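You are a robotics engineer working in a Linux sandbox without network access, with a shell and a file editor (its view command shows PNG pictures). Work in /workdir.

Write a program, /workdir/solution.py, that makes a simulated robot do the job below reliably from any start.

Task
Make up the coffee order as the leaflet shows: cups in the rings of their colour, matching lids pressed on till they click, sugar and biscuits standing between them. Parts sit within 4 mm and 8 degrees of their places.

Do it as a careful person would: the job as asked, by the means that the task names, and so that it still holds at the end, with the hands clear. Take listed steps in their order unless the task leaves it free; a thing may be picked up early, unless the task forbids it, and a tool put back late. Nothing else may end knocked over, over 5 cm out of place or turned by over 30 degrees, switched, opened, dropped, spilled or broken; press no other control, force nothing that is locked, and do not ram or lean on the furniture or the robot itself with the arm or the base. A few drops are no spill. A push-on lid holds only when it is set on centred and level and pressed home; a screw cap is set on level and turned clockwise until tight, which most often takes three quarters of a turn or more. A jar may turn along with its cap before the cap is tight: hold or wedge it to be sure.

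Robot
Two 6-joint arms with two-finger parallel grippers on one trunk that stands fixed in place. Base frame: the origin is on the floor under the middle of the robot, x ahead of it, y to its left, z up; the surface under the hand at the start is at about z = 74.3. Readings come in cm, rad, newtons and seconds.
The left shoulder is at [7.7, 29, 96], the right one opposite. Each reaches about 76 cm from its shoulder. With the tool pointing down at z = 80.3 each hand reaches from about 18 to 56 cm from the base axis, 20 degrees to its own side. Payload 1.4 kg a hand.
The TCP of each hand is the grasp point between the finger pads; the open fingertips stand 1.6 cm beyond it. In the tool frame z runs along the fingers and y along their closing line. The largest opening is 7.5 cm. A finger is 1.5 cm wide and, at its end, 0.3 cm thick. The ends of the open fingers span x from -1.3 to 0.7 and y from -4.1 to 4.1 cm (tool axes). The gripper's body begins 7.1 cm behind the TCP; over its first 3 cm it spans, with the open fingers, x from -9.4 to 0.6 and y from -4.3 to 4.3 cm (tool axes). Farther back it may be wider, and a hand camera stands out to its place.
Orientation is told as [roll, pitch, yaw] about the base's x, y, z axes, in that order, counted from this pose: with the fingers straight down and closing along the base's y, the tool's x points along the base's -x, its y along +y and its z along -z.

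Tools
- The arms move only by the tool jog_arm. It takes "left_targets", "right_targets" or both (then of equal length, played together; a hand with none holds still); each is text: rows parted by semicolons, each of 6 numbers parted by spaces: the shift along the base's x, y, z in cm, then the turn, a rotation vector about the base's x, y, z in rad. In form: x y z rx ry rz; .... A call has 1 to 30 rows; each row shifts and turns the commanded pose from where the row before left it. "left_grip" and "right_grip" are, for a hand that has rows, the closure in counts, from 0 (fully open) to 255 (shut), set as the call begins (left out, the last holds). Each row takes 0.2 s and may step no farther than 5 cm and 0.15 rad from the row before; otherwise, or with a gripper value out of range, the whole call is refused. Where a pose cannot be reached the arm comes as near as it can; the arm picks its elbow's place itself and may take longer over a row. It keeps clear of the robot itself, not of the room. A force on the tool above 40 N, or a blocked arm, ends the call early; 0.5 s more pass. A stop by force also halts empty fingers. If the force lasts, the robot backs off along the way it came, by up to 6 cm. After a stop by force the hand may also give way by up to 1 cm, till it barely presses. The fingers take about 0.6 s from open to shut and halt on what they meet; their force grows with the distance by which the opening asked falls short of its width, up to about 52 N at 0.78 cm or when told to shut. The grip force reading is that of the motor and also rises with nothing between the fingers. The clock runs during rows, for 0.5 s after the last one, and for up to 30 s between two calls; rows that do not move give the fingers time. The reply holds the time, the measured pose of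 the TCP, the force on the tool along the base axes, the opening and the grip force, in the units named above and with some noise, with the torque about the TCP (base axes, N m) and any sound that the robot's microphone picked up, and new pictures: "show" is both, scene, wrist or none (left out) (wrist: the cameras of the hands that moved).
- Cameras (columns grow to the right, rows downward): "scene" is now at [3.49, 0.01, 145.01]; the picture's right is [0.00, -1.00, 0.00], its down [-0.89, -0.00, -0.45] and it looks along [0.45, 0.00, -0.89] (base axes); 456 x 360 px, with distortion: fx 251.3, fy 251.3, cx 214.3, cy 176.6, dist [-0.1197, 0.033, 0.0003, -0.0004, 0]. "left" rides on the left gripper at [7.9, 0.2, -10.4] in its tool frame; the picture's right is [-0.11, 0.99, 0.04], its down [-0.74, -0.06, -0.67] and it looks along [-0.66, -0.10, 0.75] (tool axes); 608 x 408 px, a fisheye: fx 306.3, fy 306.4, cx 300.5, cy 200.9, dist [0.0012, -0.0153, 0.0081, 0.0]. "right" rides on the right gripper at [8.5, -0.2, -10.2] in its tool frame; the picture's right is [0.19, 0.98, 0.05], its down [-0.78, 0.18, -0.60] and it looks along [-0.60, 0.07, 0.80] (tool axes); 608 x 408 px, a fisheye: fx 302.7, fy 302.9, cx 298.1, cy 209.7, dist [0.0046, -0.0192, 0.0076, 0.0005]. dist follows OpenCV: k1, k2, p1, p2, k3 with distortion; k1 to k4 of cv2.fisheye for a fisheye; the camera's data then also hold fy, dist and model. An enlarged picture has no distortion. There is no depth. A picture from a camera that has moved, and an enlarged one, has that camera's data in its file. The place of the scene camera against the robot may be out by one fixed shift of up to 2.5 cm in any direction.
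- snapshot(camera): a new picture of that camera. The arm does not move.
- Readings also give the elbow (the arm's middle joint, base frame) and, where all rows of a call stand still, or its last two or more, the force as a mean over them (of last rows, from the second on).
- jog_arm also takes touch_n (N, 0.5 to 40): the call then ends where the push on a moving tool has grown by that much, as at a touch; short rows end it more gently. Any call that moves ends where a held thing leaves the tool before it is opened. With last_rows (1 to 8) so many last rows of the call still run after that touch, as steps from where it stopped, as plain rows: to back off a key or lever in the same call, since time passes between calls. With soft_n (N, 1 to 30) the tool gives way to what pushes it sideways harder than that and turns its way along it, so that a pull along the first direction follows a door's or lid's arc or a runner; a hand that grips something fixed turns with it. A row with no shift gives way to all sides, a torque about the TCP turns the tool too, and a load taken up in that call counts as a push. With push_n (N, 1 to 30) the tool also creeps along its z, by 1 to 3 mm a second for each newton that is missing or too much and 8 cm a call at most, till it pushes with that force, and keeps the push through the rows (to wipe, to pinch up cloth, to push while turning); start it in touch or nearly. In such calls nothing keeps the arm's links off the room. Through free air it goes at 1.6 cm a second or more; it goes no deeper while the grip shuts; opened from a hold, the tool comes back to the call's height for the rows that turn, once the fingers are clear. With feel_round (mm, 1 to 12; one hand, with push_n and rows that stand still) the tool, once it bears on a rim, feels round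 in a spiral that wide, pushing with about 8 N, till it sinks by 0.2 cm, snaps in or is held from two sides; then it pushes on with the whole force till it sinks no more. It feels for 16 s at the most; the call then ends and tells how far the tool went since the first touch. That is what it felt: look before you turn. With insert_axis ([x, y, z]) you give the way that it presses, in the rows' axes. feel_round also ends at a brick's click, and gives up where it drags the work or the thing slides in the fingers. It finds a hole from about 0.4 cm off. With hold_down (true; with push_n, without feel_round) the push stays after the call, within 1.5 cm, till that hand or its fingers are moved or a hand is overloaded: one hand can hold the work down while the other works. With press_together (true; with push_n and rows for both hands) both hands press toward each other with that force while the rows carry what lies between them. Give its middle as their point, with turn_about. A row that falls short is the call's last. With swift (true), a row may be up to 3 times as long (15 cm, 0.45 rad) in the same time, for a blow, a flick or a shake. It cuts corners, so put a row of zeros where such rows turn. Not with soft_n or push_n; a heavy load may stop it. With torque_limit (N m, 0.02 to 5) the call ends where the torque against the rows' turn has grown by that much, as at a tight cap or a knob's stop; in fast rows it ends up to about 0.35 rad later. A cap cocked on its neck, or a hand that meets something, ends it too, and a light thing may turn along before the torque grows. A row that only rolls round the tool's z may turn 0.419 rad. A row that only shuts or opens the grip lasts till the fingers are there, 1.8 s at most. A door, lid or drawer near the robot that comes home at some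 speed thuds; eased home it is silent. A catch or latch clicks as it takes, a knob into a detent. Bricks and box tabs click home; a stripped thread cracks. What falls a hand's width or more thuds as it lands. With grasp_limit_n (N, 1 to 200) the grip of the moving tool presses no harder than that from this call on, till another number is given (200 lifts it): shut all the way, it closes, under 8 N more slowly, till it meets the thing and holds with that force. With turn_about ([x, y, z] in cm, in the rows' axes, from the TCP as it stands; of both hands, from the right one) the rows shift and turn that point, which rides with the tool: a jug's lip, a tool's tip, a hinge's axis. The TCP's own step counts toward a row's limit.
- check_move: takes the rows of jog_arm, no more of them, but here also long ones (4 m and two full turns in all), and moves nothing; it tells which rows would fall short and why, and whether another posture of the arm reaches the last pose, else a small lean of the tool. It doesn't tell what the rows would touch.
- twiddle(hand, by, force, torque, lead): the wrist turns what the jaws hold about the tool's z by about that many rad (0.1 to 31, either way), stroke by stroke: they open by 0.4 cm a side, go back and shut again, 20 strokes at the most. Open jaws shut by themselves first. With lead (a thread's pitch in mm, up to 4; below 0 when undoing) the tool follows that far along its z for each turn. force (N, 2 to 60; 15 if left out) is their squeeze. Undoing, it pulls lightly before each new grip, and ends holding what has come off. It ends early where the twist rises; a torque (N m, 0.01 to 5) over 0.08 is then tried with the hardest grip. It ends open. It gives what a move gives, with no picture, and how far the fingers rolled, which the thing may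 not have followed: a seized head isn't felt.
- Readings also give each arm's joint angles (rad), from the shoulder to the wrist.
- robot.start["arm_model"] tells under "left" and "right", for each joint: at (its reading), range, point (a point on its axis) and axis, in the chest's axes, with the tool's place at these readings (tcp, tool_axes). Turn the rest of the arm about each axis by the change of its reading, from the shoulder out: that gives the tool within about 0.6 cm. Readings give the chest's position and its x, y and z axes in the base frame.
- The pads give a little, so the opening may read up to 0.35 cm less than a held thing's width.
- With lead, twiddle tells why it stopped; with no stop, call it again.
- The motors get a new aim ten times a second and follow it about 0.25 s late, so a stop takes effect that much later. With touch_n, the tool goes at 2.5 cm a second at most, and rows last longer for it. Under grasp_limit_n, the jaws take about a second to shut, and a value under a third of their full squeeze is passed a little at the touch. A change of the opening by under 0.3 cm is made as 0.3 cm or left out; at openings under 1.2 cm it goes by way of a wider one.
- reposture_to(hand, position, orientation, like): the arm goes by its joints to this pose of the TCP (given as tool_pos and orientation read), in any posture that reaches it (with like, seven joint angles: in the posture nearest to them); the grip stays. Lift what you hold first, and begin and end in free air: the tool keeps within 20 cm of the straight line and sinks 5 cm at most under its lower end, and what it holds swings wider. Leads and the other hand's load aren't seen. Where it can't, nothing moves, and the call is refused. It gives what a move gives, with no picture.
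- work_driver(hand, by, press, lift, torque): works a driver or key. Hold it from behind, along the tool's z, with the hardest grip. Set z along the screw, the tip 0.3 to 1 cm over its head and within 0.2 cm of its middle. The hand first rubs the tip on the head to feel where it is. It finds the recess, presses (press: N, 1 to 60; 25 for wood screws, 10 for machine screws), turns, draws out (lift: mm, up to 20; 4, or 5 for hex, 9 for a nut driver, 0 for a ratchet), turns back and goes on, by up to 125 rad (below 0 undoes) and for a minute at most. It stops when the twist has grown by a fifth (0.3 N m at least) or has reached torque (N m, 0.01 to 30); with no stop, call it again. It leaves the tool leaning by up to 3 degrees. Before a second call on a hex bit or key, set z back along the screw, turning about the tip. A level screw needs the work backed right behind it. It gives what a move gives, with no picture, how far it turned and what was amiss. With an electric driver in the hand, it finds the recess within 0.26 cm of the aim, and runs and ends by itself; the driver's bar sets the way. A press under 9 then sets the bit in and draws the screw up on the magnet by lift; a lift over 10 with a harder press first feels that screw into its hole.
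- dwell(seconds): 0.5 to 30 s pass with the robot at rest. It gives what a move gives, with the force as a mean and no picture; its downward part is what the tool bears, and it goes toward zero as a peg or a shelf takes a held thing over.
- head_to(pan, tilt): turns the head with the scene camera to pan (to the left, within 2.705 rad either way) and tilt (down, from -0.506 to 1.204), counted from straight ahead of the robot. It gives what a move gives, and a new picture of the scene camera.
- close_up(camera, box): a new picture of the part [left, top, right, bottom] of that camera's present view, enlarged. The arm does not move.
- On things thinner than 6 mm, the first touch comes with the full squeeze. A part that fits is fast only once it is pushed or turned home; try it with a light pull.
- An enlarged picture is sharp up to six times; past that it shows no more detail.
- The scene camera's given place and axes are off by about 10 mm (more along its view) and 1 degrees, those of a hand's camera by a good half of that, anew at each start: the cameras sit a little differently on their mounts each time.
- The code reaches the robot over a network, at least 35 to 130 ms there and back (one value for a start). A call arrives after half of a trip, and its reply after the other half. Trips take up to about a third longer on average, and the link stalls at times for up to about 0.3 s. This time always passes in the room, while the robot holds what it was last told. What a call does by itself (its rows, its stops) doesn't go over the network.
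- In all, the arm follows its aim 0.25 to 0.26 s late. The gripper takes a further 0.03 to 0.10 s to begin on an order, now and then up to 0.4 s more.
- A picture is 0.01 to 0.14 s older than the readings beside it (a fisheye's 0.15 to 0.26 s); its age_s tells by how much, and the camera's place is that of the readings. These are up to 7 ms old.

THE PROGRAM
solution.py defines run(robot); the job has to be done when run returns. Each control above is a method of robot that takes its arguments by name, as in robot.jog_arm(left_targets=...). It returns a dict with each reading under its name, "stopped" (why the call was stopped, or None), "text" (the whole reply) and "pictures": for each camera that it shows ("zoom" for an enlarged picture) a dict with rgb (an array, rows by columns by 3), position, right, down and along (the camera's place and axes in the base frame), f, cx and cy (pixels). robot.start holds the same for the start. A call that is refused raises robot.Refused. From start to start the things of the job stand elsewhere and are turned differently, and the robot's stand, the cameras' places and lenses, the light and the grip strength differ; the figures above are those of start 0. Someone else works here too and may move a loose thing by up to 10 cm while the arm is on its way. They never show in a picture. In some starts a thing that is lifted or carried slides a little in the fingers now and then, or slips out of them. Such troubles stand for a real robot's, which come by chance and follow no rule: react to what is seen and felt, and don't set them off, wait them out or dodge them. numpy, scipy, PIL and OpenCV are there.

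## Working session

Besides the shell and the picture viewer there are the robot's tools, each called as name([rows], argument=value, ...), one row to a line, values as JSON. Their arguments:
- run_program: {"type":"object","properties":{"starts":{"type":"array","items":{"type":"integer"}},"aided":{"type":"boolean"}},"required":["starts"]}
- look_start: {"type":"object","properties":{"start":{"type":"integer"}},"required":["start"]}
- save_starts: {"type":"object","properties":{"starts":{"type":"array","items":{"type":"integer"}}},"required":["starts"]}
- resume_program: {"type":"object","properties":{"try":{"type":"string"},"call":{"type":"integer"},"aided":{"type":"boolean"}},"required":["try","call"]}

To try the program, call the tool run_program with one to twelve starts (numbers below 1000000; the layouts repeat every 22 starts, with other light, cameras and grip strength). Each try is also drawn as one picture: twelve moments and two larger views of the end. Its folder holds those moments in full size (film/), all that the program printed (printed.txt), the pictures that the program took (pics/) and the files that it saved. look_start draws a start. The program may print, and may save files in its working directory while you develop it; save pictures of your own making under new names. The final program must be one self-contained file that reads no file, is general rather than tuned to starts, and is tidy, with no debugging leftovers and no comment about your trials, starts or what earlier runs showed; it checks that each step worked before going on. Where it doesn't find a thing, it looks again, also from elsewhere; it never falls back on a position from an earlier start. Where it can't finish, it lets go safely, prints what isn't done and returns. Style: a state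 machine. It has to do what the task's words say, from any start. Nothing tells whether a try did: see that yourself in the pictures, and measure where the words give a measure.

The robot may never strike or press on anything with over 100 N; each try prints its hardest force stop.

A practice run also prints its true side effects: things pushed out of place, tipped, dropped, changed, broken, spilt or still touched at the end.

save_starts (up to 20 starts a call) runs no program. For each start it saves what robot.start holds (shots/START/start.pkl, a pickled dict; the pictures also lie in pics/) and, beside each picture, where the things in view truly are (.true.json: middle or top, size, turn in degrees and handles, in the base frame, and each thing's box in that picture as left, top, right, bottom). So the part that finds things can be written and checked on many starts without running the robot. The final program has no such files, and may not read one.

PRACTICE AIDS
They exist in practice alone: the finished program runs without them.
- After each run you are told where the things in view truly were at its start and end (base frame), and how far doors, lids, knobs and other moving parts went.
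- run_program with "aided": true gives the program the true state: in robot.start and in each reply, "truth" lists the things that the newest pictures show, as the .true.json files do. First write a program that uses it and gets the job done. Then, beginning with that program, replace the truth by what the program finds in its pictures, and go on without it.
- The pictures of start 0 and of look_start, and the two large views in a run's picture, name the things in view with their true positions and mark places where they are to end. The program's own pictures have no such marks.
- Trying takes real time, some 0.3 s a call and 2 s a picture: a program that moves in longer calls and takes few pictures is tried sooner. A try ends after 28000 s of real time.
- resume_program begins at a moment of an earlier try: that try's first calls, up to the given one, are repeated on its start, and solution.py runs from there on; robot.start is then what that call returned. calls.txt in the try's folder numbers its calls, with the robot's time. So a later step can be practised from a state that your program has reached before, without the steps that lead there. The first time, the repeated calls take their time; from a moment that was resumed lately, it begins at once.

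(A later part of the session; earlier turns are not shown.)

```bash
cd /workdir && ls && wc -l parts/*.py && cat mk.sh && cat parts/1_base.py
```

```text
dev
mk.sh
mont.py
parts
parts_run17
parts_run19
parts_run20b
parts_run22
parts_run25
parts_run32
parts_run9
pics
runs
shots
solution.py
start0
v
   158 parts/1_base.py
   611 parts/2_shapes.py
   366 parts/3_arm.py
   273 parts/4_plan.py
   161 parts/5_scene.py
   629 parts/6_job.py
  2198 total
#!/bin/sh
# mk.sh [final|extra.py]
cd /workdir
if [ "$1" = final ]; then cat parts/*.py > solution.py; else cat parts/*.py dev/tail.py $1 > solution.py; fi
python3 -c "import ast;ast.parse(open('solution.py').read())" && wc -l solution.py
python3 dev/lint.py
"""Make up the coffee order: cups, lids, sugar sticks and biscuits go into the carrier.

Every thing is found by fitting its outline to the edges in a picture. The arms and the
cameras are first calibrated against the pattern on the carrier; from then on all poses
are 4 x 4 matrices in that calibrated frame. Lengths are in cm and angles in rad.
"""
import copy
import itertools
from collections import Counter
from dataclasses import dataclass, replace
from enum import Enum, auto

import cv2
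import numpy as np
from numpy.linalg import inv, norm
from scipy.optimize import least_squares
from scipy.spatial import ConvexHull
from scipy.spatial.transform import Rotation

DEG = np.pi / 180
UP = np.array([0.0, 0.0, 1.0])
FINGERS_DOWN = np.diag([-1.0, 1.0, -1.0])


# ---------------------------------------------------------------- poses

def frame(rotation=np.eye(3), position=(0, 0, 0)):
    pose = np.eye(4)
    pose[:3, :3], pose[:3, 3] = rotation, position
    return pose


def turn(vector):
    return cv2.Rodrigues(np.array(vector, float))[0]


def upright(position, yaw=0.0):
    return frame(turn(yaw * UP), position)


def nudged(pose, step):
    """The pose shifted by step[:3] and turned about its own origin by step[3:]."""
    return frame(turn(step[3:]) @ pose[:3, :3], pose[:3, 3] + step[:3])


def shifted(pose, shift):
    return frame(pose[:3, :3], pose[:3, 3] + shift)


def gap(goal, pose):
    """The step that takes pose to goal."""
    rotation = Rotation.from_matrix(goal[:3, :3] @ pose[:3, :3].T)
    return np.r_[goal[:3, 3] - pose[:3, 3], rotation.as_rotvec()]


def put(pose, points):
    return np.asarray(points, float) @ pose[:3, :3].T + pose[:3, 3]


def unit(vectors):
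    return vectors / np.maximum(norm(vectors, axis=-1, keepdims=True), 1e-12)


def bearing(vector):
    return np.arctan2(vector[1], vector[0])


def yaw_of(pose):
    return bearing(pose[:, 0])


def tilt_of(pose):
    return np.arccos(np.clip(pose[2, 2], -1, 1))


def wrapped(angle, period=2 * np.pi):
    return (angle + period / 2) % period - period / 2


def tool_axes(heading, lean, roll=0.0):
    """The fingers point down, leaning toward the heading, and close across it."""
    return turn([0, 0, heading]) @ turn([0, -lean, 0]) @ turn([roll, 0, 0]) @ FINGERS_DOWN


def lattice(xs, ys, zs):
    return np.array(list(itertools.product(xs, ys, zs)), float)


# ---------------------------------------------------------------- pictures

class View:
    """A picture with its lens and the pose of its camera."""

    def __init__(self, picture):
        self.rgb = cv2.GaussianBlur(np.asarray(picture["rgb"], np.float32), (0, 0), 0.7)
        self.size = np.array(self.rgb.shape[1::-1])
        axes = np.array([picture["right"], picture["down"], picture["along"]]).T
        self.told = self.pose = frame(Rotation.from_matrix(axes).as_matrix(), picture["position"])
        self.focal = np.array([picture["f"], picture.get("fy", picture["f"])])
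        self.centre = np.array([picture["cx"], picture["cy"]])
        self.fisheye = picture.get("model") == "fisheye"
        self.dist = picture.get("dist", np.zeros(4))
        self.gradients = {}

    def shifted(self, shift):
        view = copy.copy(self)
        view.pose = shifted(self.pose, shift)
        return view

    def minus(self, other):
        view = copy.copy(self)
        view.rgb, view.gradients = self.rgb - other.rgb, {}
        return view

    def ray(self, pixel):
        """The direction in which a pixel of an enlarged picture looks."""
        return self.pose[:3, :3] @ unit(np.r_[(pixel - self.centre) / self.focal, 1])

    def project(self, points):
        local = (np.asarray(points, float) - self.pose[:3, 3]) @ self.pose[:3, :3]
        k = self.dist
        if self.fisheye:
            radius = norm(local[..., :2], axis=-1, keepdims=True) + 1e-9
            angle = np.arctan2(radius, local[..., 2:])
            flat = local[..., :2] / radius * angle * np.polyval([*k[3::-1], 1], angle ** 2)
        else:
            flat = local[..., :2] / np.maximum(local[..., 2:], 0.1)
            if k[0]:
                flat = flat * np.polyval([k[1], k[0], 1], (flat ** 2).sum(axis=-1, keepdims=True))
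        return flat * self.focal + self.centre

    def shows(self, pixels, border=3):
        return np.all((pixels > border) & (pixels < self.size - 1 - border), axis=-1)

    def pixels_per_cm(self, point):
        return self.focal[0] / norm(point - self.pose[:3, 3], axis=-1)

    def sample(self, pixels, image=None):
        """Values of the picture, or of an image like it, at a 2-D array of pixels."""
        image = self.rgb if image is None else image
        return cv2.remap(image, pixels.astype(np.float32), None, cv2.INTER_LINEAR,
                         borderMode=cv2.BORDER_REPLICATE)

    def gradient(self, blur):
        """Colour steps across columns and across rows, spread over so many pixels."""
        blur = max(1, round(blur))
        if blur not in self.gradients:
            soft = cv2.GaussianBlur(self.rgb, (0, 0), blur)
            self.gradients[blur] = [np.gradient(soft, axis=axis) * 2.5 * blur for axis in (1, 0)]
        return self.gradients[blur]

    def box_round(self, points):
        pixels = self.project(points)
        low = np.clip(pixels.min(axis=0), 0, self.size - 40)
        high = np.clip(pixels.max(axis=0), low + 40, self.size)
        return [float(value) for value in (*low, *high)]
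```

```bash
cd /workdir && cat parts/2_shapes.py parts/3_arm.py
```

```text
# ---------------------------------------------------------------- shapes

# A tint weighs red, green and blue so that the inside of an outline scores above its outside.
ANY = (0.0, 0.0, 0.0)
DARK = (-0.5, -0.3, -0.2)
LIGHT = (0.1, 0.3, 0.6)
YELLOW = (0.0, 0.7, -0.7)
RED = (0.7, -0.7, 0.0)
BROWN = (0.7, 0.0, -0.7)

# Sizes of the set at scale 1; the scale itself is measured.
CARRIER_HALF, CARRIER_TOP, CARRIER_FLOOR = (12.2, 9.0), 3.0, 0.4
RING_AT, RING_RADIUS, WELL_RADIUS = (7.8, 4.6), 3.5, 2.7
SLOT_AT, SLOT_HALF = 6.2, (1.625, 0.925)
HOLE_AT, HOLE_RADIUS = 2.1, 0.7
CADDY_HALF, CADDY_TOP, CADDY_FLOOR, POCKET_AT = (5.8, 2.2), 2.6, 0.6, 3.0
CUP_RADIUS, MOUTH_RADIUS, CUP_HEIGHT = 3.12, 2.89, 6.14
LID_RADIUS, LID_SHOULDER, DOME_RADIUS, LID_HEIGHT = 3.33, 0.58, 2.66, 1.59
STICK_RADIUS, STICK_LENGTH = 0.615, 7.4
BISCUIT_HALF, BISCUIT_LENGTH, BISCUIT_BANDS = (1.5, 0.8), 7.2, ((0.11, 0.42), (6.69, 7.09))

SLIM = ("stick", "biscuit")
RESTING_TILTS = {"cup": (0, 82, 180), "lid": (0, 180), "stick": (0, 90), "biscuit": (0, 90)}
PLATE_EDGE = 16.9
OPENING = 7.5
FINGERTIP = 1.6


def circle(radius, z, count=48, centre=(0, 0)):
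    angles = np.arange(count) * 2 * np.pi / count
    return np.c_[centre[0] + radius * np.cos(angles), centre[1] + radius * np.sin(angles),
                 np.full(count, z)]


def rectangle(half, z, centre=(0, 0)):
    corners = np.array([(1, 1), (-1, 1), (-1, -1), (1, -1)]) * half + centre
    return np.c_[corners, np.full(4, z)]


def revolved(profile, count=48):
    return np.vstack([circle(radius, z, count) for radius, z in profile])


def edge_samples(start, end, spacing, face_a, face_b, inside, tint):
    """Rows of: point, direction, normals of the two faces that meet, inner point, tint."""
    count = max(1, round(norm(end - start) / spacing))
    return [(start + (end - start) * (i + 0.5) / count, unit(end - start), face_a, face_b,
             inside, tint) for i in range(count)]


class Solid:
    """A convex part of a thing. With no tint it only hides what lies behind it."""

    def __init__(self, corners, tint=None, spacing=0.4):
        self.corners = corners = np.asarray(corners, float)
        hull = ConvexHull(corners)
        self.planes = np.unique(hull.equations.round(5), axis=0)
        faces, rows = hull.equations[:, :3], []
        for a, neighbours in enumerate(hull.neighbors if tint else []):
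            for across, b in enumerate(neighbours):
                if a < b and faces[a] @ faces[b] < 0.99999:
                    start, end = corners[np.delete(hull.simplices[a], across)]
                    rows += edge_samples(start, end, spacing, faces[a], faces[b],
                                         corners.mean(axis=0), tint)
        self.edges = np.reshape(rows, (-1, 6, 3))

    def crossed(self, eye, points, margin, reach=1.0):
        """Whether the line from the eye to each point meets the solid grown by the margin."""
        room = margin - self.planes[:, :3] @ eye - self.planes[:, 3]
        rate = (points - eye) @ self.planes[:, :3].T + 1e-12
        enter = np.where(rate < 0, room / rate, 0).max(axis=1)
        leave = np.where(rate > 0, room / rate, reach).min(axis=1)
        return enter < np.minimum(leave, reach)

    def distance(self, points):
        return (points @ self.planes[:, :3].T + self.planes[:, 3]).max(axis=-1)


class Shape:
    """Solids, and marks: closed lines that run anticlockwise on a face, each with its tint."""

    def __init__(self, solids, marks=(), looseness=0.035):
        self.solids, self.marks, self.looseness = solids, list(marks), looseness
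        self.corners = np.vstack([solid.corners for solid in solids])
        self.middle = (self.corners.min(axis=0) + self.corners.max(axis=0)) / 2
        rows = []
        for line, tint in marks:
            face = unit(np.cross(line[1] - line[0], line[2] - line[1]))
            for start, end in zip(line, np.roll(line, 1, axis=0)):
                rows += edge_samples(start, end, 0.4, face, np.zeros(3), line.mean(axis=0), tint)
        self.edges = np.reshape(rows, (-1, 6, 3))

    def marked(self, marks):
        return Shape(self.solids, self.marks + marks, self.looseness)

    def outline(self, eye):
        """The edge samples that show from the eye: the silhouette and the marks."""
        def facing(edges):
            faces = np.einsum("nfk,nk->nf", edges[:, 2:4], eye - edges[:, 0]) > 0
            return edges[faces[:, 0] != faces[:, 1]]

        shown = []
        for solid in self.solids:
            edges = facing(solid.edges)
            for other in self.solids:
                if other is not solid:
                    edges = edges[~other.crossed(eye, edges[:, 0], 0.01, reach=2.0)]
            shown.append(edges)
        return np.vstack(shown + [facing(self.edges)])


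def carrier_shape():
    marks = []
    for side in (1, -1):
        for end, tint in ((1, LIGHT), (-1, DARK)):
            centre = (end * RING_AT[0], side * RING_AT[1])
            marks.append((circle(RING_RADIUS, CARRIER_TOP, 48, centre), tint))
        marks.append((rectangle(SLOT_HALF, CARRIER_TOP, (0, side * SLOT_AT)), DARK))
        marks.append((circle(HOLE_RADIUS, CARRIER_TOP, 24, (0, side * HOLE_AT)), DARK))
    block = np.vstack([rectangle(CARRIER_HALF, z) for z in (0, CARRIER_TOP)])
    return Shape([Solid(block, BROWN, 1.2)], marks)


def cup_shape():
    wall = revolved([(2.28, 0), (CUP_RADIUS - 0.1, CUP_HEIGHT - 0.22)])
    rim = revolved([(CUP_RADIUS - 0.08, CUP_HEIGHT - 0.22), (CUP_RADIUS, CUP_HEIGHT - 0.1),
                    (CUP_RADIUS, CUP_HEIGHT)])
    return Shape([Solid(wall, ANY), Solid(rim, ANY)])


def lid_shape(tint):
    skirt = revolved([(LID_RADIUS, 0), (LID_RADIUS - 0.05, LID_SHOULDER)])
    dome = revolved([(DOME_RADIUS + 0.15, LID_SHOULDER), (DOME_RADIUS - 0.12, LID_HEIGHT)])
    return Shape([Solid(skirt, tint), Solid(dome, tint)])


def stick_shape(round_up_to, looseness):
    """A sugar stick. Fingers flatten it for good, so a held one is round only at its foot."""
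    profile = [(0.4, 0), (STICK_RADIUS, 0.32), (STICK_RADIUS, round_up_to - 0.32),
               (0.4, round_up_to)]
    solids = [Solid(revolved(profile, 20), YELLOW, 0.2)]
    if round_up_to < STICK_LENGTH:
        solids.append(Solid(revolved([(0.65, round_up_to - 0.4), (0.65, STICK_LENGTH)], 20)))
    return Shape(solids, looseness=looseness)


def biscuit_shape():
    (x, y), bevel, foot = BISCUIT_HALF, 0.15, BISCUIT_BANDS[0][1]
    body = [rectangle(half, z) for half in ((x, y - bevel), (x - bevel, y))
            for z in (foot, BISCUIT_LENGTH - bevel)]
    body.append(rectangle((x - bevel, y - bevel), BISCUIT_LENGTH))
    seam = lattice((-x, x), (-y, y), (0, foot))
    bands = [np.array([(1.3, y, low), (-1.3, y, low), (-1.3, y, high), (1.3, y, high)])
             for low, high in BISCUIT_BANDS]
    return Shape([Solid(np.vstack(body), RED, 0.25), Solid(seam)],
                 [(band * (side, side, 1), LIGHT) for band in bands for side in (1, -1)])


def leaflet_shape():
    """A board that leans back, with the room under it and its brown picture of the carrier."""
    def panel(right, left, low, high):
        return np.array([(0.7 * z, y, z) for y, z in ((right, low), (right, high), (left, high),
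                                                      (left, low))])

    board, picture = panel(-21.4, 21.4, 0.2, 25), panel(-19.6, -5.5, 1.4, 9.5)
    return Shape([Solid(np.vstack([board, board * (1, 1, 0)]))],
                 [(board, LIGHT), (picture, BROWN), (picture, DARK)], looseness=0.3)


def plate_shape():
    """The plate on which the arms stand, with the room under it that no hand can enter."""
    section = [(-20, 85.3), (PLATE_EDGE, 85.3), (PLATE_EDGE, 81), (9, 70), (-20, 70)]
    return Shape([Solid([(x, y, z) for x, z in section for y in (-43.8, 43.8)])])


# Cross-sections of a finger in tool axes: z, x from, x to, thickness.
FINGER = [(FINGERTIP, -0.57, 0.6, 0.285), (-1.0, -2.6, 0.72, 0.66), (-3.6, -5.4, 0.7, 1.7),
          (-5.6, -9.2, 0.6, 2.6)]


def finger_shape(side):
    def section(z, back, front, thickness):
        return lattice((back, front), (0, side * thickness), (z,))
    return Shape([Solid(np.vstack([section(*a), section(*b)])) for a, b in zip(FINGER, FINGER[1:])])


def fingertips_shape():
    """The ends of the two open fingers."""
    solids = []
    for side in (1, -1):
        for i, solid in enumerate(finger_shape(side).solids):
            corners = solid.corners + (0, side * OPENING / 2, 0)
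            solids.append(Solid(corners, None if i else DARK, 0.07))
    return Shape(solids)


SHAPES = {
    "carrier": carrier_shape(),
    "black cup": cup_shape(), "white cup": cup_shape(),
    "near cup": cup_shape().marked([(circle(MOUTH_RADIUS, CUP_HEIGHT - 0.03), DARK)]),
    "black lid": lid_shape(DARK), "white lid": lid_shape(ANY),
    "sugar stick": stick_shape(STICK_LENGTH, 0.2), "held stick": stick_shape(3.8, 0.05),
    "foot of a stick": stick_shape(2.0, 0.03),
    "biscuit": biscuit_shape(),
    "caddy": Shape([Solid(np.vstack([rectangle(CADDY_HALF, z) for z in (0, CADDY_TOP)]), BROWN)]),
    "leaflet": leaflet_shape(),
    "plate": plate_shape(),
    "left finger": finger_shape(1), "right finger": finger_shape(-1),
    "palm": Shape([Solid(lattice((-9.4, 0.6), (-6.5, 6.5), (-8.5, -5.6)))]),
    "fingertips": fingertips_shape(),
}
# A part that has fallen is known by more marks, which tell its top from its foot.
TELLING_MARKS = {
    "cup": [(circle(CUP_RADIUS, CUP_HEIGHT), LIGHT), (circle(2.3, 0)[::-1], LIGHT),
            *SHAPES["near cup"].marks],
    "lid": [(circle(2.03, LID_HEIGHT, 24), ANY), (circle(2.54, LID_HEIGHT, 24), ANY),
            (circle(3.28, LID_SHOULDER, 24), ANY), (circle(2.65, 0.5)[::-1], ANY)],
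    "stick": [],
    "biscuit": [(circle(0.92, BISCUIT_HALF[1], 24, (3.0, -0.42))[:, [1, 2, 0]] * (side, side, 1),
                 YELLOW) for side in (1, -1)],
}
SHAPES.update({f"fallen {name}": shape.marked(marks) for name, shape in SHAPES.items()
               for kind, marks in TELLING_MARKS.items() if kind in name})


@dataclass(eq=False)
class Thing:
    """A shape at a pose; the origin is the middle of its foot. A fit adds how well it matched."""
    name: str
    pose: np.ndarray
    scale: float = 1.0
    match: float = 0.0
    seen: int = 0
    doubt: np.ndarray = None

    @property
    def kind(self):
        return self.name.split()[-1]

    @property
    def position(self):
        return self.pose[:3, 3]

    def world(self, points):
        return put(self.pose, np.multiply(points, self.scale))

    def local(self, points):
        return (points - self.position) @ self.pose[:3, :3] / self.scale

    def corners(self):
        return self.world(SHAPES[self.name].corners)

    def middle(self):
        return self.world(SHAPES[self.name].middle)

    def bottom(self):
        return self.corners()[:, 2].min()

    def top(self):
        return self.corners()[:, 2].max()

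    def stands(self):
        return tilt_of(self.pose) < 6 * DEG

    def moved(self, motion):
        return replace(self, pose=motion @ self.pose)

    def from_near(self):
        """The thing as a hand sees it from close by, where both edges of a cup's rim show."""
        return replace(self, name="near cup" if self.kind == "cup" else self.name)

    def centred(self, middle, rotation):
        """The thing with these axes and with its middle at this point."""
        offset = self.scale * rotation @ SHAPES[self.name].middle
        return replace(self, pose=frame(rotation, middle - offset))

    def flipped(self):
        """The thing turned end for end."""
        return self.centred(self.middle(), self.pose[:3, :3] * (-1, 1, -1))

    def distance(self, points):
        local = self.local(points)
        return self.scale * np.min([s.distance(local) for s in SHAPES[self.name].solids], axis=0)

    def hides(self, eye, points):
        eye, points = self.local(eye), self.local(points)
        return np.any([s.crossed(eye, points, 0.12) for s in SHAPES[self.name].solids], axis=0)


# ---------------------------------------------------------------- fitting outlines

PRINT_SPACING = 0.03


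def doubts(across, height, tilt=0.0, yaw=0.0):
    """The covariance of a pose that is uncertain by so many cm and degrees."""
    spread = [across, across, height, tilt * DEG, tilt * DEG, yaw * DEG]
    return np.diag(np.maximum(spread, 1e-5) ** 2)


def outline(view, thing, screens=()):
    """Points of the thing's outline that no screen hides, their pixels, normals and tints."""
    eye = view.pose[:3, 3]
    edges = SHAPES[thing.name].outline(thing.local(eye))
    edges = edges[view.shows(view.project(thing.world(edges[:, 0])))]
    for screen in screens:
        edges = edges[~screen.hides(eye, thing.world(edges[:, 0]))]
    points = thing.world(edges[:, 0])
    pixels = view.project(points)
    along = unit(view.project(thing.world(edges[:, 0] + 0.01 * edges[:, 1])) - pixels)
    inward = view.project(thing.world(0.99 * edges[:, 0] + 0.01 * edges[:, 4])) - pixels
    normals = along[:, ::-1] * (1, -1)
    normals *= np.where((normals * inward).sum(axis=1) > 0, -1, 1)[:, None]
    return points, pixels, normals, edges[:, 5]


def edge_strength(steps, tints):
    """How well outward colour steps (points x places x rgb) suit the tint of each point."""
    tinted = -np.einsum("npk,nk->np", steps, tints)
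    return np.where(tints.any(axis=1)[:, None], tinted, 0.6 * norm(steps, axis=2))


def sweep(view, thing, shifts, blur, screens=()):
    """For each shift of the thing, the share of its outline that lies within blur of an edge."""
    points, _, normals, tints = outline(view, thing, screens)
    if len(points) < 10:
        return np.zeros(len(shifts))
    stride = 1 + len(points) // 80
    points, normals, tints = points[::stride], normals[::stride], tints[::stride]
    pixels = view.project(points[:, None] + shifts)
    across, down = view.gradient(blur * view.pixels_per_cm(thing.position))
    steps = (view.sample(pixels, across) * normals[:, None, :1]
             + view.sample(pixels, down) * normals[:, None, 1:])
    return (np.tanh(edge_strength(steps, tints) / 20) * view.shows(pixels)).mean(axis=0)


def nearest_edges(view, pixels, normals, tints, window):
    """Offsets along the normals to the best edges within the window, and which are real."""
    offsets = np.arange(-np.ceil(window) - 1.5, np.ceil(window) + 1.6, 0.5)
    colours = view.sample(pixels[:, None] + normals[:, None] * offsets[:, None])
    strength = edge_strength(colours[:, 4:] - colours[:, :-4], tints)
    before, here, after = strength[:, :-2], strength[:, 1:-1], strength[:, 2:]
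    peaks = np.where((here >= before) & (here > after) & (here > 3), here, 0)
    offsets = offsets[3:-3]
    best = (np.sqrt(peaks) * np.exp(-0.5 * (offsets / window) ** 2)).argmax(axis=1)
    at = np.arange(len(pixels)), best
    bend = np.minimum(before[at] - 2 * here[at] + after[at], -1e-6)
    return offsets[best] + np.clip(0.25 * (before[at] - after[at]) / bend, -0.5, 0.5), peaks[at] > 0
< truncated lines 349-665 >
...res"]["scene"])

    def turn_to(self, pan, tilt):
        reply = self.link.call("head_to", pan=pan, tilt=tilt)
        self.lens = self.corrected(View(reply["pictures"]["scene"]))

    def camera_pose(self, told):
        return nudged(told, self.errors)

    def corrected(self, view):
        view.pose = self.camera_pose(view.told)
        return view

    def look(self, points=None):
        box = None if points is None else self.corrected(self.lens).box_round(points)
        return self.corrected(self.link.picture("scene", box))


class Arm:
    """One arm with its hand camera. Poses are true ones, unless they are called told."""

    def __init__(self, link, name):
        self.link, self.name = link, name
        self.side = 1 if name == "left" else -1
        self.shoulder = SHOULDER * (1, self.side, 1)
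        self.doubt, self.errors = ARM_DOUBT, np.zeros(len(ARM_DOUBT))
        self.lens = View(link.readings["pictures"][name])
        self.told = self.command = self.read_pose()
        self.lead = np.zeros(6)
        self.mount = self.told_mount = inv(self.told) @ self.lens.told
        self.fingertips_match = 0.0
        self.least_width = None  # of the fingers while they hold a part
        self.balks = []          # poses at which the hand couldn't do its work

    # kinematics

    def joints(self, told):
        """The joint angles of a told pose, and the cm of reach that are left."""
        axes = told[:3, :3] @ TOOL_AHEAD.T
        wrist = told[:3, 3] - axes @ LINKS[5] - self.shoulder
        swing = bearing(wrist)
        pitch, bend, roll = Rotation.from_matrix(turn(-swing * UP) @ axes).as_euler("YZX")
        out, _, up = turn(-swing * UP) @ wrist - LINKS[0] - turn([0, pitch, 0]) @ LINKS[3]
        upper, fore, span = norm(LINKS[1]), norm(LINKS[2]), np.hypot(out, up)
        fold = np.arccos(np.clip((span ** 2 - upper ** 2 - fore ** 2) / (2 * upper * fore), -1, 1))
        lift = np.arctan2(out, up) - np.arctan2(fore * np.sin(fold), upper + fore * np.cos(fold))
        elbow = fold - np.arctan2(LINKS[2, 0], LINKS[2, 2])
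        return np.array([swing, lift, elbow, pitch - lift - elbow, bend, roll]), upper + fore - span

    def chain(self, angles):
        """The tool's pose and the joints' places, from the shoulder."""
        axes, places = np.eye(3), [np.zeros(3)]
        for angle, axis, link in zip(angles, AXES, LINKS):
            axes = axes @ turn(angle * axis)
            places.append(places[-1] + axes @ link)
        return frame(axes @ TOOL_AHEAD, places[-1]), np.array(places)

    def true_pose(self, told):
        offset, gain, sag, base = np.split(self.errors[:-3], [6, 12, 15])
        angles, _ = self.joints(told)
        plain, places = self.chain(angles)
        levers = ((places[5] + places[6]) / 2 - places[1:4]) @ turn(angles[0] * UP)[:, 0]
        bent, _ = self.chain(angles * (1 + gain) + offset + np.r_[0, sag * levers, 0, 0])
        stand = frame(position=self.shoulder)
        return nudged(stand, base) @ bent @ inv(stand @ plain) @ told

    def told_for(self, pose):
        told = pose
        for _ in range(3):
            told = nudged(told, gap(pose, self.true_pose(told)))
        return told

    def slack(self, pose):
        """About how many cm the pose lies inside what the arm can take."""
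        return self.told_slack(nudged(pose, gap(pose, self.true_pose(pose))))

    def slack_between(self, start, end):
        """The least slack on the straight way from one told pose to another."""
        step = gap(end, start)
        return min(self.told_slack(nudged(start, share * step)) for share in np.arange(0.1, 1, 0.1))

    def told_slack(self, told):
        angles, reach = self.joints(told)
        camera = put(told, HAND_CAMERA)
        off_shoulder = norm((camera - self.shoulder)[:2]) - 8.3
        off_plate = max(camera[0] - 18.8, camera[2] - 86.8)
        off_limits = min(*(WRIST_LIMITS - abs(angles[3:])), ELBOW_LIMIT - angles[2])
        return min(reach, off_shoulder, off_plate, 12 * off_limits)

    def trust(self, pose):
        """A merit that is low near the poses at which the hand has balked."""
        steps = [gap(pose, balk) for balk in self.balks]
        return min((0.5 + 0.2 * norm(step[:3]) + norm(step[3:]) for step in steps), default=2)

    def slopes(self):
        """For each joint, the step that the tool makes for a rad of its turn."""
        angles, _ = self.joints(self.told)
        pose, _ = self.chain(angles)
        return np.array([gap(self.chain(angles + row)[0], pose) for row in 1e-4 * np.eye(6)]) / 1e-4

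    # senses

    def reading(self, what):
        return self.link.readings[f"{self.name}_{what}"]

    def read_pose(self):
        roll, pitch, yaw = self.reading("orientation")
        return frame(tool_axes(yaw, -pitch, roll), self.reading("tool_pos"))

    def pose(self):
        return self.true_pose(self.told)

    def width(self):
        return self.reading("gripper_width")

    def camera_in_tool(self):
        return frame(turn(self.errors[-3:])) @ self.mount

    def camera_pose(self, told):
        return self.true_pose(told @ inv(self.told_mount)) @ self.camera_in_tool()

    def look(self, points=None):
        """The hand camera's whole picture, or an enlarged one round the points."""
        self.lens.pose = self.pose() @ self.camera_in_tool()
        view = self.link.picture(self.name, None if points is None else self.lens.box_round(points))
        view.pose, self.told = self.camera_pose(view.told), view.told @ inv(self.told_mount)
        return view

    def look_at(self, thing, margin):
        corners = thing.corners()[::2, None] + margin * lattice((-1, 1), (-1, 1), (-1, 0.5))
        return self.look(corners.reshape(-1, 3))

    def parts(self):
        """The fingers and the palm, as things that hide others."""
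        pose, half = self.pose(), self.width() / 2
        return [Thing("left finger", shifted(pose, half * pose[:3, 1])),
                Thing("right finger", shifted(pose, -half * pose[:3, 1])), Thing("palm", pose)]

    def find_fingertips(self):
        """Learn from the open fingertips in the picture how the camera sits on the hand."""
        view = self.look(put(self.pose(), lattice((-1, 1.5), (-6.2, 6.2), (-1, 2.6))))
        view.pose = self.told_mount
        doubt = doubts(0.7, 0.7, 0.4, 0.4)
        tips = seek(view, Thing("fingertips", np.eye(4)), 2.0, doubt, axes=view.pose[:3, :3],
                    depths=np.arange(-3, 3.1, 0.3))
        if tips.match > self.fingertips_match:
            self.fingertips_match, self.mount = tips.match, inv(tips.pose) @ self.told_mount

    # moves

    def play(self, rows, width=None, **options):
        """Play the rows; tells whether all of them ran."""
        options[f"{self.name}_targets"] = ";".join(" ".join(f"{value:.5f}" for value in row)
                                                   for row in rows)
        if width is not None:
            options[f"{self.name}_grip"], self.least_width = counts(width), None
        reply = self.link.call("jog_arm", **options)
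        stopped = reply["stopped"] or "out of reach" in reply["text"]
        self.told = self.read_pose()
        for row in rows:
            before, self.command = self.command, nudged(self.command, row)
            turns = self.joints(self.command)[0] - self.joints(before)[0]
            self.lead = np.clip(self.lead + turns, -JOINT_PLAY, JOINT_PLAY)
        if stopped:
            self.command, self.lead = self.told, np.zeros(6)
        if self.least_width and self.width() < self.least_width:
            raise Slipped
        return not stopped

    def step(self, step, pace=4.0, rest=2, first=(), **options):
        """After the first rows, ease through the step at up to pace cm a row; then rest."""
        count = int(np.ceil(1.5 * max(norm(step[:3]) / pace, norm(step[3:]) / 0.13, 0.01)))
        along = np.linspace(0, 1, count + 1)
        shares = np.diff(along ** 2 * (3 - 2 * along))
        rows = [*first, *np.outer(shares, step), *np.zeros((rest, 6))]
        return all(self.play(rows[i:i + 30], **options) for i in range(0, len(rows), 30))

    def go_halfway(self, told, **options):
        """Go to a stop on the way to a told pose, if the straight way won't do: the wrist has to
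        turn the way round that suits it, and the hand has to pass ahead of the shoulder."""
        step = gap(told, self.told)
        if norm(step[3:]) > 1.3 or norm(step[:2]) > 8 and self.slack_between(self.told, told) < 0.3:
            angles = (self.joints(told)[0] + self.joints(self.told)[0]) / 2
            x, y, z = (told + self.told)[:3, 3] / 2
            stops = [frame(self.chain(angles)[0][:3, :3], (ahead, y, z))
                     for ahead in np.arange(x, max(x + 1, 38), 2)]
            stop = max(stops, key=lambda each: min(0.5, self.slack_between(self.told, each),
                                                   self.slack_between(each, told)))
            self.step(gap(stop, self.told), **options)

    def move(self, goal, **options):
        """A long move, good to about a cm."""
        told = self.told_for(goal)
        self.go_halfway(told, **options)
        return self.step(gap(told, self.command), **options)

    def stance(self, place, heading, least_lean, point=(0, 0, 0)):
        """The pose with a point in the tool's axes at the place, as near to the heading and the
        lean as the arm allows."""
        outward = bearing(place - self.shoulder)
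        heading = np.clip(heading, outward - 1.2, outward + 1.2)
        poses = [frame(tool_axes(heading, lean * DEG), place) @ inv(frame(position=point))
                 for lean in range(least_lean, 50, 3)]
        return max(poses, key=lambda pose: min(self.slack(pose), 1.0))

    def face(self, place, heading, least_lean, point=(0, 0, 0)):
        self.move(self.stance(place, heading, least_lean, point), rest=3)

    def edge_to(self, goal, pace=1.2):
        """An exact move: each joint that turns back is also taken through its play."""
        told = self.told_for(goal)
        self.go_halfway(told, pace=pace)
        turns = self.joints(told)[0] - self.joints(self.told)[0]
        through = (np.sign(turns) * JOINT_PLAY - self.lead) * np.clip(abs(turns) / 0.0015, 0, 1)
        return self.step(gap(told, self.told), pace, first=[through @ self.slopes()])

    def edge_by(self, shift, pace=1.2):
        return self.edge_to(shifted(self.pose(), shift), pace)

    def steer(self, point, way, down):
        """Step down, and take a point that the tool carries part of a level way. The shoulder and
        the elbow jerk when they turn back, so the base does that, which has play to take up, and
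        the wrist, gently, so that the scatter of the steps averages out."""
        steps = np.vstack([self.slopes()[[0, 3]], np.r_[UP, 0, 0, 0]])
        at_point = steps[:, :3] + np.cross(steps[:, 3:], point - self.pose()[:3, 3])
        base, wrist, _ = way @ inv(at_point)
        return self.edge_to(nudged(self.pose(), (0.8 * base, 0.35 * wrist, -down) @ steps))

    def lower(self, depth, stride, give, up=UP):
        """Go straight down by the depth, or till held back by the give; tells the depth left."""
        bottom, ordered = self.pose()[:3, 3] @ up - depth, depth
        while depth > 0.06 and depth - ordered < give:
            down = np.clip(depth, 0.15, stride)
            ordered = ordered - down if self.edge_by(-down * up) else -np.inf
            depth = self.pose()[:3, 3] @ up - bottom
        return depth

    def wiggle(self, radius):
        """Take the command once round a level circle, so that a caught edge can slip in."""
        loop = np.vstack([np.zeros(3), circle(radius, 0, 10), (radius, 0, 0), np.zeros((3, 3))])
        self.play(np.diff(np.c_[loop, np.zeros_like(loop)], axis=0))

    def press(self, most):
        """Press straight down ever harder, up to so many N or till something snaps."""
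        for force in np.arange(6, most + 1, 3.5):
            felt, slopes = np.array(self.reading("ft_force")), self.slopes()
            more = np.r_[np.clip(0.4 * felt[:2], -1, 1), -np.clip(force - felt[2], 2.5, 4.5)]
            bend = (slopes[:, :3] @ more / JOINT_STIFFNESS) @ slopes
            if not self.step(bend, pace=1.0) or self.link.snaps:
                break

    def relax(self):
        """Take the command back to where the tool is, so that it no longer presses."""
        self.step(gap(self.told, self.command), pace=1.0)

    def grip(self, width, **options):
        for _ in range(3):
            if self.play(np.zeros((5, 6)), width=width, **options):
                break

    def step_back(self):
        """Let go of what the other hand holds and get out of its way."""
        self.grip(OPENING)
        self.edge_by(-6 * self.pose()[:3, 2])
        self.park()

    def park(self):
        """Go aside, out of the head's view of the table, with the hand camera turned to it."""
        aside = frame(tool_axes(-0.5 * self.side, 10 * DEG), (20, 48 * self.side, 100))
        for _ in range(3):
            if norm(gap(aside, self.pose())) > 3:
                self.move(aside, width=OPENING)
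                self.command = self.told


class Calibration:
    """Finds the errors of the arms and the head, and the carrier's place and scale."""

    def __init__(self, carrier):
        self.carrier = carrier
        self.sightings = []

    def add(self, owner, view, found):
        spread = 4 * found.doubt + doubts(0.08, 0.08, 0.12, 0.12)
        weight = np.linalg.cholesky(inv(spread)).T
        self.sightings.append((owner, view.told, view.pose, found, weight))

    def misfits(self):
        rows = []
        for owner, told, assumed, found, weight in self.sightings:
            relative = inv(owner.camera_pose(told)) @ self.carrier.pose
            relative[:3, 3] *= found.scale / self.carrier.scale
            rows.append(weight @ gap(assumed @ relative, found.pose))
        return np.array(rows)

    def solve(self):
        """Fit all errors to the sightings; gives the worst misfit in standard deviations."""
        owners = list(dict.fromkeys(sighting[0] for sighting in self.sightings))
        ends = np.cumsum([5] + [len(owner.doubt) for owner in owners])

        def residuals(values):
            self.carrier = Thing("carrier", upright(values[:3], values[3] * DEG), values[4] / 50)
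            for owner, part in zip(owners, np.split(values, ends)[1:]):
                owner.errors = part * owner.doubt
            return np.r_[self.misfits().ravel(), values[5:], (self.carrier.scale - 1) / 0.1]

        carrier = self.carrier
        start = np.r_[carrier.position, yaw_of(carrier.pose) / DEG, 50 * carrier.scale,
                      np.concatenate([owner.errors / owner.doubt for owner in owners])]
        residuals(least_squares(residuals, start, max_nfev=5).x)
        return abs(self.misfits()).max()
```

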